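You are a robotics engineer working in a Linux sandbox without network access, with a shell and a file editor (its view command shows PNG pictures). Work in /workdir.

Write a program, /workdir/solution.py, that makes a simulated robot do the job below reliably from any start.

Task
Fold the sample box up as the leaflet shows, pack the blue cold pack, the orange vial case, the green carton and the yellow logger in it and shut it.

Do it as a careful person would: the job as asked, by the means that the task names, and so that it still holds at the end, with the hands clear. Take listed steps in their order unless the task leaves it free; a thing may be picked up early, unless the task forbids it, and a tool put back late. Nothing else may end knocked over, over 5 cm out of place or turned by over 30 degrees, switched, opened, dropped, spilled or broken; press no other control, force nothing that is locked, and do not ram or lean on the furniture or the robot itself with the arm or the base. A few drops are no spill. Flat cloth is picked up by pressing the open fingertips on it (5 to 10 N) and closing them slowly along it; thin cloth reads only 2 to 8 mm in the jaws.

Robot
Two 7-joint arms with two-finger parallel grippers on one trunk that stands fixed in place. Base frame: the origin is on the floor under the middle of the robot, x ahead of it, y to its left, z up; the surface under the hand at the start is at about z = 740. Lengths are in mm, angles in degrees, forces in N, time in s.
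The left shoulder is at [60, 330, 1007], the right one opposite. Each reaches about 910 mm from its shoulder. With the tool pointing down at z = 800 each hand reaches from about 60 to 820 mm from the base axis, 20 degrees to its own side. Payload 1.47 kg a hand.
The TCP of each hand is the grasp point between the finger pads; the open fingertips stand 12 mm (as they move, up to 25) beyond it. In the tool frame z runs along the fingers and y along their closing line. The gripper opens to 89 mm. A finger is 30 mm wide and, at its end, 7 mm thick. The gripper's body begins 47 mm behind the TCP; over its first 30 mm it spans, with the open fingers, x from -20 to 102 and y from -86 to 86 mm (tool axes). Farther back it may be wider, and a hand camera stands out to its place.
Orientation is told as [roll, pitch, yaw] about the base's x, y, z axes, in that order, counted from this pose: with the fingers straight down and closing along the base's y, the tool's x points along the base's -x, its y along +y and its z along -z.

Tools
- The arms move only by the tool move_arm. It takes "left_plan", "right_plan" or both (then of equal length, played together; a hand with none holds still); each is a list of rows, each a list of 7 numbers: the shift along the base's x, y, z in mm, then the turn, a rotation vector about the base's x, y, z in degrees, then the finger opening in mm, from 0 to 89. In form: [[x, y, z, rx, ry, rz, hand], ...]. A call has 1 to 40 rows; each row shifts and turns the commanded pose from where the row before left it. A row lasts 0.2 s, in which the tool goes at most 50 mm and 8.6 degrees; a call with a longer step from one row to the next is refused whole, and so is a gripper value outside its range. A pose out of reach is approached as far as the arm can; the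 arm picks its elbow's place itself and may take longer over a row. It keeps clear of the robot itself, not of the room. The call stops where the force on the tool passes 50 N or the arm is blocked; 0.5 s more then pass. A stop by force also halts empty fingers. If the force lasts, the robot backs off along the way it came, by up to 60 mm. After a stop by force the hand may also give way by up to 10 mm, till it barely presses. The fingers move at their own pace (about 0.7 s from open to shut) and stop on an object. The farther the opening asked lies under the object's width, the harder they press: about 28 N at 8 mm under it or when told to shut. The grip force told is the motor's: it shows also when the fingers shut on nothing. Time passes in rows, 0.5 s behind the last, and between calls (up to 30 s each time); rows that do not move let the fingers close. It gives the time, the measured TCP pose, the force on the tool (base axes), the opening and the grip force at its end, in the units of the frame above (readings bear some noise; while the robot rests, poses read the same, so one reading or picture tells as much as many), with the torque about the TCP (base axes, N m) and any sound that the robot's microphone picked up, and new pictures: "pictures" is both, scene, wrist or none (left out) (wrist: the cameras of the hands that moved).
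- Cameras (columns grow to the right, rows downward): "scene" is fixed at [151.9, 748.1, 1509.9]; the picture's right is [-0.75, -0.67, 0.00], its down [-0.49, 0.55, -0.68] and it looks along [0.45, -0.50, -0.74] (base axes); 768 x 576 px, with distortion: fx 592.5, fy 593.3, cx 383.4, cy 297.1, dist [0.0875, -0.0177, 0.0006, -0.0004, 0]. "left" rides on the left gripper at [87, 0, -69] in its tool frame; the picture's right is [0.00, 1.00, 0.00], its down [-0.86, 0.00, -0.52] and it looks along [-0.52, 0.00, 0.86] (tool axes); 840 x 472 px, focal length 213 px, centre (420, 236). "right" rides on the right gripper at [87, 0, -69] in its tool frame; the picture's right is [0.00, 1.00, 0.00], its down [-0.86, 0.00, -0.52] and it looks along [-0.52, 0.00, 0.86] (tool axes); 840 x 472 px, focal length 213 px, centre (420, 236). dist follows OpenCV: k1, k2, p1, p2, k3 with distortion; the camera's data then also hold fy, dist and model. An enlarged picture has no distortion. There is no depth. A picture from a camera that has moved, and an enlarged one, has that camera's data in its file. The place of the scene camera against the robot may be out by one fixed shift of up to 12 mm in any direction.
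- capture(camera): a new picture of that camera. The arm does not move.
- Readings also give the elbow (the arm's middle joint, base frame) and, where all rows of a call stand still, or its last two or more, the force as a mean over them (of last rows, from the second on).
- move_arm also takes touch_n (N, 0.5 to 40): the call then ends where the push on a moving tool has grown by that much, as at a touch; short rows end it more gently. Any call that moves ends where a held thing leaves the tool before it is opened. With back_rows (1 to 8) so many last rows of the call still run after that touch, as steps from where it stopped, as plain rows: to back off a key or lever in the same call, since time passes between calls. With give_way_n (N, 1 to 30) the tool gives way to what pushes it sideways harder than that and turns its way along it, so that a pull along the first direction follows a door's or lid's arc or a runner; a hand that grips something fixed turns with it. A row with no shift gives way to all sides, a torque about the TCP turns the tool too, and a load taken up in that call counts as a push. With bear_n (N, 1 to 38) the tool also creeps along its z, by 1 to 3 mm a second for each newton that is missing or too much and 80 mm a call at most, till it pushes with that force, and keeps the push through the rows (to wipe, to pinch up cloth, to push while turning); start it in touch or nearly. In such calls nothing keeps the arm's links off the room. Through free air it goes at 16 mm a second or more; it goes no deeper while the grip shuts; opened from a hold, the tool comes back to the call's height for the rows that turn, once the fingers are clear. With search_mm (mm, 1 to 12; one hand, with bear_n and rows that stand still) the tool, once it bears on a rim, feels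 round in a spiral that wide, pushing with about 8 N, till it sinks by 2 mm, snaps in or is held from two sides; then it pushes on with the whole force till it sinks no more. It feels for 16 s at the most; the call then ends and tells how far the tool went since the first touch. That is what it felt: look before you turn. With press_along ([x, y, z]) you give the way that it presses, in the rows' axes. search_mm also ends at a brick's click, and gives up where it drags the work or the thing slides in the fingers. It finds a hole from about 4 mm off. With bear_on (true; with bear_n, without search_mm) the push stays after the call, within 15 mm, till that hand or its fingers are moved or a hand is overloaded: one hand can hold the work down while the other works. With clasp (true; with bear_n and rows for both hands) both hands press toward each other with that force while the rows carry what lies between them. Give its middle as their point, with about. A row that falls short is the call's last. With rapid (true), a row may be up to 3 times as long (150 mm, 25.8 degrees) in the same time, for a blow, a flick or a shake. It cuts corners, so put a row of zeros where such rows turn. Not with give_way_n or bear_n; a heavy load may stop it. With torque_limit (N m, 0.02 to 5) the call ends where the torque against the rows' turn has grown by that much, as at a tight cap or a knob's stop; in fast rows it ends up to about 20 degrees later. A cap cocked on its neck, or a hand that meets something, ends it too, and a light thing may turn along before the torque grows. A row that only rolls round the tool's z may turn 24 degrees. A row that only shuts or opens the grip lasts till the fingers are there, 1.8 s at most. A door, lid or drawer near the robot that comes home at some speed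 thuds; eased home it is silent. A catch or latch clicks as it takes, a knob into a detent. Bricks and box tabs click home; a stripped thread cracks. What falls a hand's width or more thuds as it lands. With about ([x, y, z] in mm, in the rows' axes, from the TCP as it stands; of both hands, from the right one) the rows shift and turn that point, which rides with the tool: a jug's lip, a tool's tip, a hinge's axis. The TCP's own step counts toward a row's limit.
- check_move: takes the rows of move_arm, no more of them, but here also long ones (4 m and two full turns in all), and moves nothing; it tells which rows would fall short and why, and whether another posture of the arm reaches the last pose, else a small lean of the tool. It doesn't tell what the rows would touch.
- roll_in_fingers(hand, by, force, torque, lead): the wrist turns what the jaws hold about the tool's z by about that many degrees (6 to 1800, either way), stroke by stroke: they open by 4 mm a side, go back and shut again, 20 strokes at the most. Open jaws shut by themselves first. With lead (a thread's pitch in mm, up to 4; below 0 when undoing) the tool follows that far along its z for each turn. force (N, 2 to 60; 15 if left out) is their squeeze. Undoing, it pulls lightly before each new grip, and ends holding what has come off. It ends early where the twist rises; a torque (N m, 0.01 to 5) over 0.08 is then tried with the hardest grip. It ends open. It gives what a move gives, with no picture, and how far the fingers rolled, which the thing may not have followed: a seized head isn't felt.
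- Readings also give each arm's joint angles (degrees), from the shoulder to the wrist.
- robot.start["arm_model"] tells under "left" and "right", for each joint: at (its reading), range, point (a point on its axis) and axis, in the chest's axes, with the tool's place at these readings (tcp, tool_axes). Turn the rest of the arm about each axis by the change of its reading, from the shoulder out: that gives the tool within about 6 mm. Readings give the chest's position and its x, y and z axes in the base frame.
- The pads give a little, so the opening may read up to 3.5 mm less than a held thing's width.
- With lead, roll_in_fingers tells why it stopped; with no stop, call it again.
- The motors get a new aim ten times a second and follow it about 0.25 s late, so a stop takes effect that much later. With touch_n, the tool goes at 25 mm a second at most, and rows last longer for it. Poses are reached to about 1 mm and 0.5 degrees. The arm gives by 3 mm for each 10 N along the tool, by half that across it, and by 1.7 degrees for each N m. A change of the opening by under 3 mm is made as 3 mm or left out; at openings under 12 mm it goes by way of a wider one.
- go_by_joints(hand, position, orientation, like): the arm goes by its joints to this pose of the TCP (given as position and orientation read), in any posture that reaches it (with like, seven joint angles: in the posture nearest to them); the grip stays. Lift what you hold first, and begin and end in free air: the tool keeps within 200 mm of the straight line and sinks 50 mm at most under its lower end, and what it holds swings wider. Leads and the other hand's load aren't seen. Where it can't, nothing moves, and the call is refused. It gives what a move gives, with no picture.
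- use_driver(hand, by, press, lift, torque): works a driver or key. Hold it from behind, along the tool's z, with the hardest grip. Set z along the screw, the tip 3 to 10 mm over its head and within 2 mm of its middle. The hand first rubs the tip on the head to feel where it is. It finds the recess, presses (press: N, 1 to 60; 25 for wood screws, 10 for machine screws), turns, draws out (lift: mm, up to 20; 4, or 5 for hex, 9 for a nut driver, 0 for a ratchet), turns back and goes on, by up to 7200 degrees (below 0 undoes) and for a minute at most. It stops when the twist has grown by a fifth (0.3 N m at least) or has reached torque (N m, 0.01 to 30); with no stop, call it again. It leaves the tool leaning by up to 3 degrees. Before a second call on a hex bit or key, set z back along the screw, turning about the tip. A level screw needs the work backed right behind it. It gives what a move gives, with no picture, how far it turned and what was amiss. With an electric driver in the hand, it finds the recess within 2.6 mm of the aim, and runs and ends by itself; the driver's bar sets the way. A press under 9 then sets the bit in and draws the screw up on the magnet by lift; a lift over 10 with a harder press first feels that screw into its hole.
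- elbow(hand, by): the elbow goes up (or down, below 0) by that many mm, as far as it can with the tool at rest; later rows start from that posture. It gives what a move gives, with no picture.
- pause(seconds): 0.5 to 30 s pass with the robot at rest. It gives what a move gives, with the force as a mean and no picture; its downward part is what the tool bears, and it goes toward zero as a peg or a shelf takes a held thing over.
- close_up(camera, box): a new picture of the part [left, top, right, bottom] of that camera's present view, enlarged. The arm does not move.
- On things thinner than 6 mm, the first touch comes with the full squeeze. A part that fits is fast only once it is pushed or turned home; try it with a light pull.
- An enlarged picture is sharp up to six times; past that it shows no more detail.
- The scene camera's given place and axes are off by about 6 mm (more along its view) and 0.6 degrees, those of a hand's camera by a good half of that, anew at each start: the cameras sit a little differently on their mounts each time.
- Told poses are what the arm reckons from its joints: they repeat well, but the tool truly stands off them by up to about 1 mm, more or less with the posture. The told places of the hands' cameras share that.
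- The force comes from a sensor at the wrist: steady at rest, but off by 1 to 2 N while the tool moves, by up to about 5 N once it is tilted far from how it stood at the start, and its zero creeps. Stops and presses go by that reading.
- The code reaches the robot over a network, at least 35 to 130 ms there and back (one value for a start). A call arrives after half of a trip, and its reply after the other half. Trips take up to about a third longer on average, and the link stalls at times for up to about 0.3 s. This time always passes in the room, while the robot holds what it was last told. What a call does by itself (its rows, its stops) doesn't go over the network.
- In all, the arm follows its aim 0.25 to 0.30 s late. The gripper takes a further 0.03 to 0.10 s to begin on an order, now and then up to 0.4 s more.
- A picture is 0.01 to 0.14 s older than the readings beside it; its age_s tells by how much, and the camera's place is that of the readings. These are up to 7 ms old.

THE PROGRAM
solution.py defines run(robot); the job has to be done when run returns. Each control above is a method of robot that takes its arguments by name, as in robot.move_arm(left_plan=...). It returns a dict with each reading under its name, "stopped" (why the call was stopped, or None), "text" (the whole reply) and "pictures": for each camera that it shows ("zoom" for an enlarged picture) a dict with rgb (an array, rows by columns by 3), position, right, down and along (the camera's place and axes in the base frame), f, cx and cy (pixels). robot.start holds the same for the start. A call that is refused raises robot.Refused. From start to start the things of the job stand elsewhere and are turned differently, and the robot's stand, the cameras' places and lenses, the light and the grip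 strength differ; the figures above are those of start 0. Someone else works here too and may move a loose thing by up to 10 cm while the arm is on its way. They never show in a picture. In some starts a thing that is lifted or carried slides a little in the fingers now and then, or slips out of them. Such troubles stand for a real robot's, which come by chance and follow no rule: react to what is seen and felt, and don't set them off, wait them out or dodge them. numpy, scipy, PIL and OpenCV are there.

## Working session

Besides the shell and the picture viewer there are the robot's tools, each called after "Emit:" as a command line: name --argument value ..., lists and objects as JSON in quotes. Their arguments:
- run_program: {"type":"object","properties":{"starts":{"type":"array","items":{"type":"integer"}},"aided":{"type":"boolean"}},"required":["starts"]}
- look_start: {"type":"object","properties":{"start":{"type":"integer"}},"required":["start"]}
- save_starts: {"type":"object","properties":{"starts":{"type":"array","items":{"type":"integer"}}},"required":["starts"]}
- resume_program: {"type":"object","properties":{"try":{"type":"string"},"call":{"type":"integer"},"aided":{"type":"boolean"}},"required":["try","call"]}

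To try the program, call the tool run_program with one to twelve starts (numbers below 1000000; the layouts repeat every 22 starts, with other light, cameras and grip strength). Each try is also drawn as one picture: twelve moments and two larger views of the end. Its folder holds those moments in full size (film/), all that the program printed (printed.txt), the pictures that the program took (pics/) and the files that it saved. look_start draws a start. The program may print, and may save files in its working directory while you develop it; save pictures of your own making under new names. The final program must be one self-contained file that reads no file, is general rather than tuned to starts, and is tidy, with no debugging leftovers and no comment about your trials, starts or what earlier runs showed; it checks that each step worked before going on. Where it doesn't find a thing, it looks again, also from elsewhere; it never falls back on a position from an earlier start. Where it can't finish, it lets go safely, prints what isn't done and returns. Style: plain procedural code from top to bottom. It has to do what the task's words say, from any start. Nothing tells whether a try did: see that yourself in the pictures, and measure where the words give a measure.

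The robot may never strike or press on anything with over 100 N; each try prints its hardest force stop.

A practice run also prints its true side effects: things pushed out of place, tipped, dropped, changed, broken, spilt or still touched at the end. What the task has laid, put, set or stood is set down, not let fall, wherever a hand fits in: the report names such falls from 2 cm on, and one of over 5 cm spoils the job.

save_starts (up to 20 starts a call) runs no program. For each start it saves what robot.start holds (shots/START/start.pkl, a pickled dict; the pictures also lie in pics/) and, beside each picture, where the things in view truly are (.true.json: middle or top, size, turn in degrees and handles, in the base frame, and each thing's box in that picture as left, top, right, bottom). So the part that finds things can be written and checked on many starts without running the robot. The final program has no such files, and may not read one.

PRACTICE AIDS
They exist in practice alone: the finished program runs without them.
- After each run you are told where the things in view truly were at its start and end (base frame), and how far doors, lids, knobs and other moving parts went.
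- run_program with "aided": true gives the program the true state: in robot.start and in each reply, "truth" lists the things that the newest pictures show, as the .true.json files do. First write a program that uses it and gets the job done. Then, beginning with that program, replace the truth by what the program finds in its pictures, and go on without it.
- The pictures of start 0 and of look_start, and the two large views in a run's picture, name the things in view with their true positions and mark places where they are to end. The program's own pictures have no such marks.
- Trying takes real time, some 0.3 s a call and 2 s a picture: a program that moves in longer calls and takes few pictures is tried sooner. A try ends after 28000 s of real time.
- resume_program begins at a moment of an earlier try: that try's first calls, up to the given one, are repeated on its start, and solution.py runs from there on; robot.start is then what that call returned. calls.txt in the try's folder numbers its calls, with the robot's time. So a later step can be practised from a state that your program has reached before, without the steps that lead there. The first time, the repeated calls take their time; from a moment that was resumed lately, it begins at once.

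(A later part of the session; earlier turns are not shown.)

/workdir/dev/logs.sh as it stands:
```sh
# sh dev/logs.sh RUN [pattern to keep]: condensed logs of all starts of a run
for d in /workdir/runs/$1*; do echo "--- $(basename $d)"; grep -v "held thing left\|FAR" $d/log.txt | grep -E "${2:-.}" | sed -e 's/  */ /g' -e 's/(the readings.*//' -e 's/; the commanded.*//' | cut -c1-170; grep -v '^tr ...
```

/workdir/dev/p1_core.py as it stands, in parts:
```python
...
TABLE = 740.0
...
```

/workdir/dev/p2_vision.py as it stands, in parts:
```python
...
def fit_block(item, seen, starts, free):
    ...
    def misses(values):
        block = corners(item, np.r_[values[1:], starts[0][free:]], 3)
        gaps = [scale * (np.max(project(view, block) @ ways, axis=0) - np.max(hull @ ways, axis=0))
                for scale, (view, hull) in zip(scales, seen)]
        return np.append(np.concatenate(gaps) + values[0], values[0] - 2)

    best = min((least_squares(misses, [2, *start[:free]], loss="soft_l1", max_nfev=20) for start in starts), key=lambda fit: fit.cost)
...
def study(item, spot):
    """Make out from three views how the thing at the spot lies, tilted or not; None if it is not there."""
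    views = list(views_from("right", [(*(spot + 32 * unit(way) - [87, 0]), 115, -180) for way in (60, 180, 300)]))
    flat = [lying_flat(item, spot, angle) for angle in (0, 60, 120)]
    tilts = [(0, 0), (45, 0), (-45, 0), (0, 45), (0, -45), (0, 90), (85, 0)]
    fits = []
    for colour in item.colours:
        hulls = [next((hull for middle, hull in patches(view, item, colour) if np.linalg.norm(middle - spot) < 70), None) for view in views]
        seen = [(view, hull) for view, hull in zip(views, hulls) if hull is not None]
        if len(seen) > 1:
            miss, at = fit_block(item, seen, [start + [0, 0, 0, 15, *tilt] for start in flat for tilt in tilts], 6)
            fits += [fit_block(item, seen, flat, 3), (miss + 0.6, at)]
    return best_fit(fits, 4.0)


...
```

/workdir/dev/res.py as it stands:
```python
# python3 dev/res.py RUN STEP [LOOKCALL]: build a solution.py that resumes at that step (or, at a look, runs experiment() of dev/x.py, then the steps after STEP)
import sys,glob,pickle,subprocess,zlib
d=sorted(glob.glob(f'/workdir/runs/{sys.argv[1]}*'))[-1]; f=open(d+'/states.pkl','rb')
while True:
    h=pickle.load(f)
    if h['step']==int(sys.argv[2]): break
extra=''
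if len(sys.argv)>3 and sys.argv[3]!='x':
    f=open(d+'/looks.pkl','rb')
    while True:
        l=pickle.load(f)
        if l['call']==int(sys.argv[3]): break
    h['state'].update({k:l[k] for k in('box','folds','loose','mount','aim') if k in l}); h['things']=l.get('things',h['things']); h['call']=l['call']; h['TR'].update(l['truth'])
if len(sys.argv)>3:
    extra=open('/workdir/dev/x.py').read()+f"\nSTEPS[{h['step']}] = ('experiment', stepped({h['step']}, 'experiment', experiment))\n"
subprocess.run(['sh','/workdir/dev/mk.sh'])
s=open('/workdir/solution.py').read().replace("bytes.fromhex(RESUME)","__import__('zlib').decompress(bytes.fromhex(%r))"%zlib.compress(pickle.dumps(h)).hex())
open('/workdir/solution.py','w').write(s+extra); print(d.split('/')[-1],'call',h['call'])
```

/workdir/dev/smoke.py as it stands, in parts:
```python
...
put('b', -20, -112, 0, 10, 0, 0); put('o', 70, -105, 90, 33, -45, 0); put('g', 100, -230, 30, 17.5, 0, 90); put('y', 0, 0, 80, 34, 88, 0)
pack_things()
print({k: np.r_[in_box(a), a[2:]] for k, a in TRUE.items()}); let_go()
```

View /workdir/tmp/a.png

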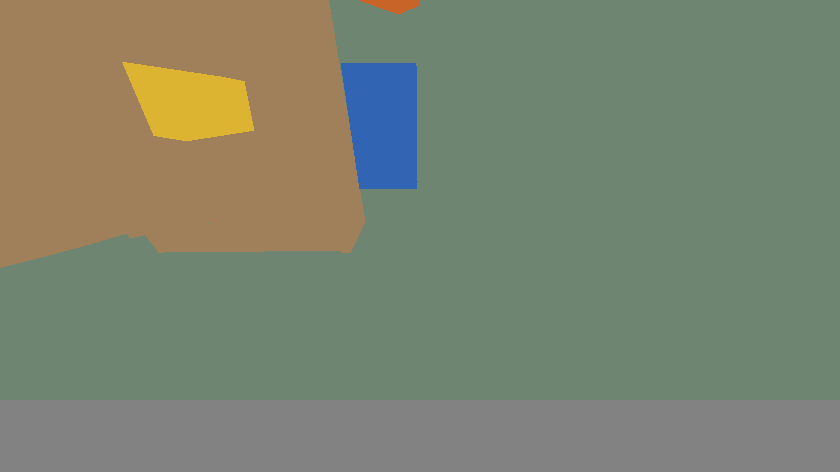

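```bash
cd /workdir && sed 's/^pack_things()/t = THINGS[0]; v = next(views_from("right", [(*(TRUE["b"][:2] - [87, 0]), 115, -180)])); print(v.eye, state.mount); print(project(v, corners(t, TRUE["b"])).T); print(list(patches(v, t, t.colours[0]))); print(fit_block(t, [(v, next(patches(v, t, t.colours[0]))[1])], [TRUE["b"]], 3), TRUE["b"]); sys.exit()/' dev/smoke.py > tmp/s.py; python3 tmp/s.py
```

```text
[504.2  -4.  936. ] {'left': array([0., 0., 0., 0., 0., 0.]), 'right': array([0., 0., 0., 0., 0., 0.])}
[[447.6 450.3 391.4 388.7 456.  460.9 383.  378.1]
 [162.6 168.1 162.6 168.1  34.3  24.7  34.3  24.7]]
[(array([504.1,  -4. ], dtype=float32), array([[458,  27],
       [459,  28],
       [459,  40],
       [454, 111],
       [451, 153],
       [450, 166],
       [449, 167],
       [390, 167],
       [389, 166],
       [388, 154],
       [386, 126],
       [380,  41],
       [380,  28],
       [381,  27]], dtype=int32))]
(np.float64(0.8699634187543757), array([505.,  -4.,   0.,  10.,   0.,   0.])) [504.2  -4.    0.   10.    0.    0. ]
```

```bash
cd /workdir && sed -i 's/spot + 32 \* unit(way) - \[87, 0\]), 115, -180) for way in (60, 180, 300)/spot + 30 * unit(way) - [32, 0]), 120, -180) for way in (60, 180, 300)/' dev/p2_vision.py && time python3 dev/smoke.py 2>&1 | cut -c1-150 | head -70
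```

```text
   fits [2.8] None
   fits [0.9, 1.0] [ -19.4 -112.     0.1   10.     0.     0. ]
  grip b 85.0 at [ 0.  -0.6  7.3]
  release b [ -22.1 -219.9    0.     8.     0.     0. ] low -2
   fits [0.9] [ -21.5 -220.     0.1   10.     0.     0. ]
  grip b 50.0 at [-0.6 -0.  16.2]
  release b [-41.4  30.    0.2   8.    0.    0. ] low -2
   fits [1.2] [-42.   31.4   2.1  13.    0.    0. ]
   fits [9.8] None
   fits [6.3, 1.5] [  72.2 -103.7   89.7   34.2  -45.1    0.5]
  grip o 40.0 at [-0.5 -0.5 17.6]
  release o [ 152.  -184.    22.4   30.6  -36.    -0. ] low -2
   fits [2.1, 2.0] [ 153.2 -182.6   20.    12.6   -4.7   45.8]
  grip o 80.0 at [-0.9 -1.6  9.4]
  release o [ 150.1 -181.9  -65.    14.6    0.4   -9. ] low 0
   fits [0.8, 1.1] [ 150.3 -182.1  -64.8   11.     0.     0. ]
  grip o 40.0 at [-0.2  0.1 16.4]
  release o [ 42.8 -28.1   0.2   9.    0.   -0. ] low -2
   fits [0.8] [ 43.2 -28.3 180.8  14.    0.    0. ]
   fits [7.2, 7.3] None
   fits [3.0, 1.2, 3.2, 1.5] [ 103.  -228.9   30.1   19.3 -180.2  -90.4]
  grip g 75.0 at [-0.2  0.5 11.2]
  release g [ 163.9 -222.9  109.    20.    -0.1   48. ] low -0
   fits [0.8, 1.2, 1.1, 1.5] [ 164.  -222.9  109.3   11.     0.     0. ]
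  grip g 35.0 at [-0.   0.1 16.8]
  release g [ -42.6  -31.1 -180.     9.     0.     0. ] low -2
   fits [0.8, 0.8] [-42.4 -31.2 180.5  14.    0.    0. ]
   fits [] None
   fits [6.3, 1.6] [  0.8   0.2 101.   35.1  88.   21. ]
  grip y 34.0 at [ 0.2  0.1 18. ]
  release y [  -0.1 -214.6   25.7   29.    46.     0.1] low 0
   fits [0.7, 1.2] [   0.2 -214.5  205.8    9.     0.     0. ]
  grip y 34.0 at [-0.3  0.  18.9]
  release y [44.8 35.   0.3 10.   0.  -0. ] low 1
   fits [0.6] [45.3 35.   0.4 12.   0.   0. ]
   fits [0.8] [-41.2  29.9   0.4  13.    0.    0. ]
   fits [1.2] [ 43.9 -27.5 179.5  14.    0.    0. ]
   fits [0.7, 0.8] [-42.5 -30.9 180.1  14.    0.    0. ]
{'b': array([-41.4,  30. ,   0.2,  13. ,   0. ,   0. ]), 'o': array([ 42.8, -28.1,   0.2,  14. ,   0. ,   0. ]), 'g': array([ -42.6,  -31.1, -180. ,  
real	0m9.214s
user	0m9.262s
sys	0m0.148s
```

```bash
cd /workdir && python3 - <<'EOF'
s=open('dev/p2_vision.py').read()
s=s.replace("        return np.append(np.concatenate(gaps) + values[0], values[0] - 2)\n","        sunk = max(0.0, TABLE + 1 - block[:, 2].min())\n        return np.r_[np.concatenate(gaps) + values[0], values[0] - 2, [sunk] * 4 * (free > 3)]\n")
open('dev/p2_vision.py','w').write(s)
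EOF
python3 dev/smoke.py 2>&1 | cut -c1-150 | sed -n 9,16p; python3 dev/res.py 053_start26 8 x
```

```text
   fits [9.8] None
   fits [6.3, 1.5] [  72.2 -103.7   89.7   34.2  -45.1    0.5]
  grip o 40.0 at [-0.5 -0.5 17.6]
  release o [ 152.  -184.    22.4   30.6  -36.    -0. ] low -2
   fits [2.1, 2.4] [ 153.2 -182.2   20.    11.     0.     0. ]
  grip o 40.0 at [-1.7  1.3 16.4]
  release o [ 41.9 -29.3   2.8   9.    0.    0. ] low -2
   fits [0.9] [ 42.2 -29.4   3.   14.    0.    0. ]
053_start26 call 272
```

Emit:
resume_program --try "053_start26" --call 272 --aided true

```text
start 26: the program ran to its end; ended at 963 s after 275 calls; force stops 0; side effects: none; picture: runs/061_start26/film.png
truly, at the start (base frame, mm): sample box middle [542.0, 142.0, 741.0], turned -6.0 degrees; blue cold pack middle [798.0, -49.0, 750.0], turned 144.0 degrees; sample box inside top [542.0, 144.0, 743.0], turned -6.0 degrees; orange vial case middle [607.0, -125.0, 751.0], turned -82.0 degrees; green carton middle [440.0, -171.0, 751.0], turned 140.0 degrees; yellow logger middle [495.0, -304.0, 749.0], turned -1.0 degrees; sample box back wall middle [552.0, 250.0, 741.0], turned to -0.0 degrees (shut 90.0, open 0.0); sample box left back ear middle [425.0, 261.0, 741.0], turned to 0.0 degrees (shut 90.0, open 0.0); sample box left side middle [414.0, 154.0, 741.0], turned to 0.0 degrees (shut 90.0, open 0.0); sample box lid middle [562.0, 352.0, 741.0], turned to 0.0 degrees (shut 90.0, open 0.0); sample box left lid wing middle [445.0, 367.0, 741.0], turned to 0.0 degrees (shut 90.0, open 0.0); sample box front wall middle [531.0, 34.0, 741.0], turned to -0.0 degrees (shut 90.0, open 0.0); sample box left front ear middle [404.0, 47.0, 741.0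], turned to -0.0 degrees (shut 90.0, open 0.0); sample box right back ear middle [679.0, 237.0, 741.0], turned to 0.0 degrees (shut 90.0, open 0.0); sample box right side middle [669.0, 130.0, 741.0], turned to 0.0 degrees (shut 90.0, open 0.0); sample box inner wall middle [525.0, -25.0, 741.0], turned to -0.0 degrees (shut 90.0, open 0.0)
truly, at the end (base frame, mm): sample box middle [516.0, -90.0, 741.0], turned 1.0 degrees; blue cold pack middle [474.0, -53.0, 753.0], turned 2.0 degrees; sample box inside top [516.0, -89.0, 743.0], turned 1.0 degrees; orange vial case middle [556.0, -107.0, 754.0], turned 2.0 degrees; green carton middle [488.0, -112.0, 767.0], turned -152.0 degrees; yellow logger middle [495.0, -304.0, 749.0], turned -1.0 degrees; sample box wall top middle [518.0, -169.0, 795.0], turned to 88.8 degrees (shut 90.0, open 0.0); sample box inner wall middle [518.0, -165.0, 769.0], turned to 90.4 degrees (shut 90.0, open 0.0); sample box front wall middle [518.0, -172.0, 768.0], turned to 89.5 degrees (shut 90.0, open 0.0); sample box left side middle [415.0, -93.0, 768.0], turned to 91.1 degrees (shut 90.0, open 0.0); sample box left back ear middle [442.0, -15.0, 767.0], turned to 91.6 degrees (shut 90.0, open 0.0); sample box right front ear middle [590.0, -167.0, 768.0], turned to 89.6 degrees (shut 90.0, open 0.0); sample box right side middle [618.0, -88.0, 768.0], turned to 89.1 degrees (shut 90.0, open 0.0); sample box right back ear middle [586.0, -11.0, 768.0], turned to 90.7 degrees (shut 90.0, open 0.0); sample box back wall middle [513.0, 14.0, 755.0], turned to 29.9 degrees (shut 90.0, open 0.0); sample box left lid wing middle [418.0, 92.0, 827.0], turned to 98.9 degrees (shut 90.0, open 0.0)
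truly, parts that move: sample box back wall turns from 90 (shut) to 0 (open) degrees: -0 at the start, -0 to 31.2 on the way, 29.9 at the end; sample box left back ear turns from 90 (shut) to 0 (open) degrees: 0 at the start, 0 to 91.7 on the way, 91.6 at the end; sample box left side turns from 90 (shut) to 0 (open) degrees: 0 at the start, 0 to 91.1 on the way, 91.1 at the end; sample box lid turns from 90 (shut) to 0 (open) degrees: 0 at the start, 0 to 2.2 on the way, 1.8 at the end; sample box left lid wing turns from 90 (shut) to 0 (open) degrees: 0 at the start, 0 to 99 on the way, 98.9 at the end; sample box front wall turns from 90 (shut) to 0 (open) degrees: -0 at the start, -0 to 89.5 on the way, 89.5 at the end; sample box left front ear turns from 90 (shut) to 0 (open) degrees: -0 at the start, -0 to -0 on the way, -0 at the end; sample box right back ear turns from 90 (shut) to 0 (open) degrees: 0 at the start, 0 to 90.8 on the way, 90.7 at the end
Stopped: the green carton could not be packed. Not done: experiment; shut the lid.
```

```bash
cd /workdir && sh dev/logs.sh 061
```

```text
--- 061_start26
 sight#274 b [695.8 -91.4 158.1] err[-0.2 0.6 0.1 0. ] true uv[ 171. -202.] z0..20 tilt0
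 DROP b -105
 LOST b #284 in carry w43.1 f0.2 tip[-25.3 -43.8 75. ]
 study#292 b [ -3. -135. 83. 10. 0. 0.] [0.8 1.3] err[-0.3 0.8 0.5 0. ] true uv[ -2. -136.] z0..20 tilt0
 look#300 r ok n98/148 a[0 0] err[-0.9 -0.5 -0.1] b29/31 FW99 flap57/59 NW100
 slid b -1.8 true-0.6 z72 tilt0
 sight#308 b [481. 139.5 0.2] err[-1. 0.5 0.2 0. ] true uv[-39. 29.] z3..23 tilt0
 well b off[ 1. -0.7] yaw-0.1
 sight#310 o [ 606. -124.6 97.6] err[-1. 0.4 -0.4 0. ] true uv[ 85. -236.] z0..22 tilt0
 LOST o #316 in take w32.8 f0.1 tip[ 83.8 -236.1 3.3]
 study#324 o [ 71. -175. 99. 11. 0. 0.] [0.9 1.3] err[-0.8 0.9 -0.4 0. ] true uv[ 72. -176.] z0..22 tilt0
 DROP o -90
 LOST o #334 in carry w33.2 f0.1 tip[ 25.2 -30.4 74.4]
 study#342 o [ 28. -156. 67. 11. 0. 0.] [0.9 1.4] 
 look#350 r ok n120/141 a[0 0] err[-0.3 -0. -0.1] b30/31 FW99 flap57/59 NW100
 slid o 1.9 true0.5 z71 tilt180
 sight#358 o [563.7 83.9 0.9] err[-0.3 0.9 -0.1 0. ] true uv[ 42. -28.] z3..25 tilt180
 well o off[-1.2 0.7] yaw0.5
 sight#360 g [ 440. -170.5 140.4] err[-0. 0.5 0.4 0. ] true uv[ -83. -281.] z0..22 tilt0
 DROP g -75
 LOST g #370 in carry w30.8 f0.1 tip[-26.3 -14.9 75.3]
 study#378 g [ -26. -9. 90. 30. -25. -180.] [3.8 1.4 3.9 1.4] err[-0.6 0.1 -0.7 0.6] true uv[-26. -9.] z3..55 tilt154
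 take#378 g w35 g48 uv[-26.3 10.2] tipz32 yaw-90 lean[0. 0.] clear8.0
 study#396 g [ -59. -238. 26. 18. -2. 5.] [1.5 1.1 1.7 1.1] err[-0.1 0.5 -0.2 3.9] true uv[ -59. -239.] z3..25 tilt180
 take#396 g w35 g50 uv[ -59.1 -238.1] tipz11 yaw-154 lean[0. 0.] clear74.9
 LOST g #401 in take w49.9 f0.0 tip[ -58.9 -237.9 54.4]
 study#409 g [ -59. -240. 26. 20. -3. 3.] [1.6 1.1 1.8 1. ] err[ 0.9 0.3 -1. 5.8] true uv[ -60. -241.] z3..25 tilt180
 take#409 g w75 g89 uv[ -59.2 -240.3] tipz13 yaw-64 lean[0. 0.] clear88.7
 LOST g #414 in take w88.9 f0.0 tip[ -59.6 -240.2 55.1]
 study#422 g [ -60. -241. 26. 18. -3. 5.] [1.5 1. 1.6 1.2] err[ 0.4 0.1 -1. 4.3] true uv[ -60. -241.] z3..25 tilt180
 take#422 g w35 g50 uv[ -40.8 -231.5] tipz12 yaw-154 lean[0. 0.] clear78.5
 study#440 g [ -56. -234. 27. 18. -4. 3.] [1.5 1. 1.7 1.1] err[ 0.2 -0. -0.3 4.4] true uv[ -56. -234.] z3..25 tilt180
 take#440 g w35 g50 uv[ -55.9 -233.7] tipz11 yaw-153 lean[0. 0.] clear79.9
 LOST g #445 in take w49.5 f0.0 tip[ -55.7 -234.4 15. ]
 study#453 g [ -56. -234. 27. 19. -3. 3.] [1.5 1.1 1.7 1.1] err[ 0.2 0.9 -0.3 4.9] true uv[ -56. -235.] z3..25 tilt180
 take#453 g w75 g89 uv[ -55.9 -233.7] tipz12 yaw-63 lean[0. 0.] clear94.5
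 LOST g #458 in take w88.9 f0.4 tip[ -55.3 -234.2 54.7]
 study#466 g [ -56. -234. 27. 19. -1. 4.] [1.7 1.2 1.8 1. ] err[ 0.3 0.8 -0.1 4.9] true uv[ -56. -235.] z3..25 tilt180
 take#466 g w35 g50 uv[ -37. -224.4] tipz12 yaw-153 lean[0. 0.] clear71.9
 study#484 g [ -54. -234. 27. 19. -2. 3.] [1.8 1.1 1.8 1. ] err[0. 0. 0.1 5. ] true uv[ -54. -234.] z3..25 tilt180
 take#484 g w35 g49 uv[ -54. -233.6] tipz12 yaw-153 lean[0. 0.] clear80.1
 study#502 g [ -37. -223. 28. 26. -17. -11.] [3.5 1.4 3.6 1.5] err[0.1 1. 0.2 0.2] true uv[ -37. -224.] z3..49 tilt162
 take#502 g w35 g55 uv[ -36.9 -222.7] tipz19 yaw-155 lean[0. 0.] clear67.2
 LOST g #507 in take w54.8 f0.1 tip[ -37.3 -222.2 23.7]
 study#515 g [ -38. -223. 28. 25. -17. -8.] [3.2 1.4 3.5 1.6] err[-0.6 1.2 -0.1 -1.2] true uv[ -37. -224.] z3..49 tilt162
 take#515 g w35 g54 uv[ -19.8 -213.3] tipz24 yaw-155 lean[0. 0.] clear58.4
 study#533 g [ -58. -234. 27. 18. -0. 4.] [1.6 1. 1.6 1.2] err[-0.1 0.2 0.4 3.7] true uv[ -58. -235.] z3..25 tilt180
 take#533 g w35 g49 uv[ -58.1 -234.4] tipz11 yaw-153 lean[0. 0.] clear79.3
FAILED pack:870 < pack_things:1256 < experiment:1453 the green carton could not be packed
Stopped: the green carton could not be packed. Not done: experiment; shut the lid.
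```

```bash
cd /workdir && wc -l dev/p*.py && cat dev/mk.sh dev/clean.sh
```

```text
  221 dev/p1_core.py
  401 dev/p2_vision.py
  248 dev/p3_things.py
  285 dev/p4_fold.py
   93 dev/p5_lid.py
   38 dev/p6_run.py
 1286 total
cd /workdir; cat dev/p1_core.py $(ls dev/p[2-9]_*.py 2>/dev/null) dev/dbg.py dev/e.py > solution.py; python3 -m py_compile solution.py; rm -rf __pycache__
cd /workdir; cat dev/p1_core.py dev/p[2-6]_*.py > solution.py; python3 -m py_compile solution.py; rm -rf __pycache__; wc -l solution.py
```

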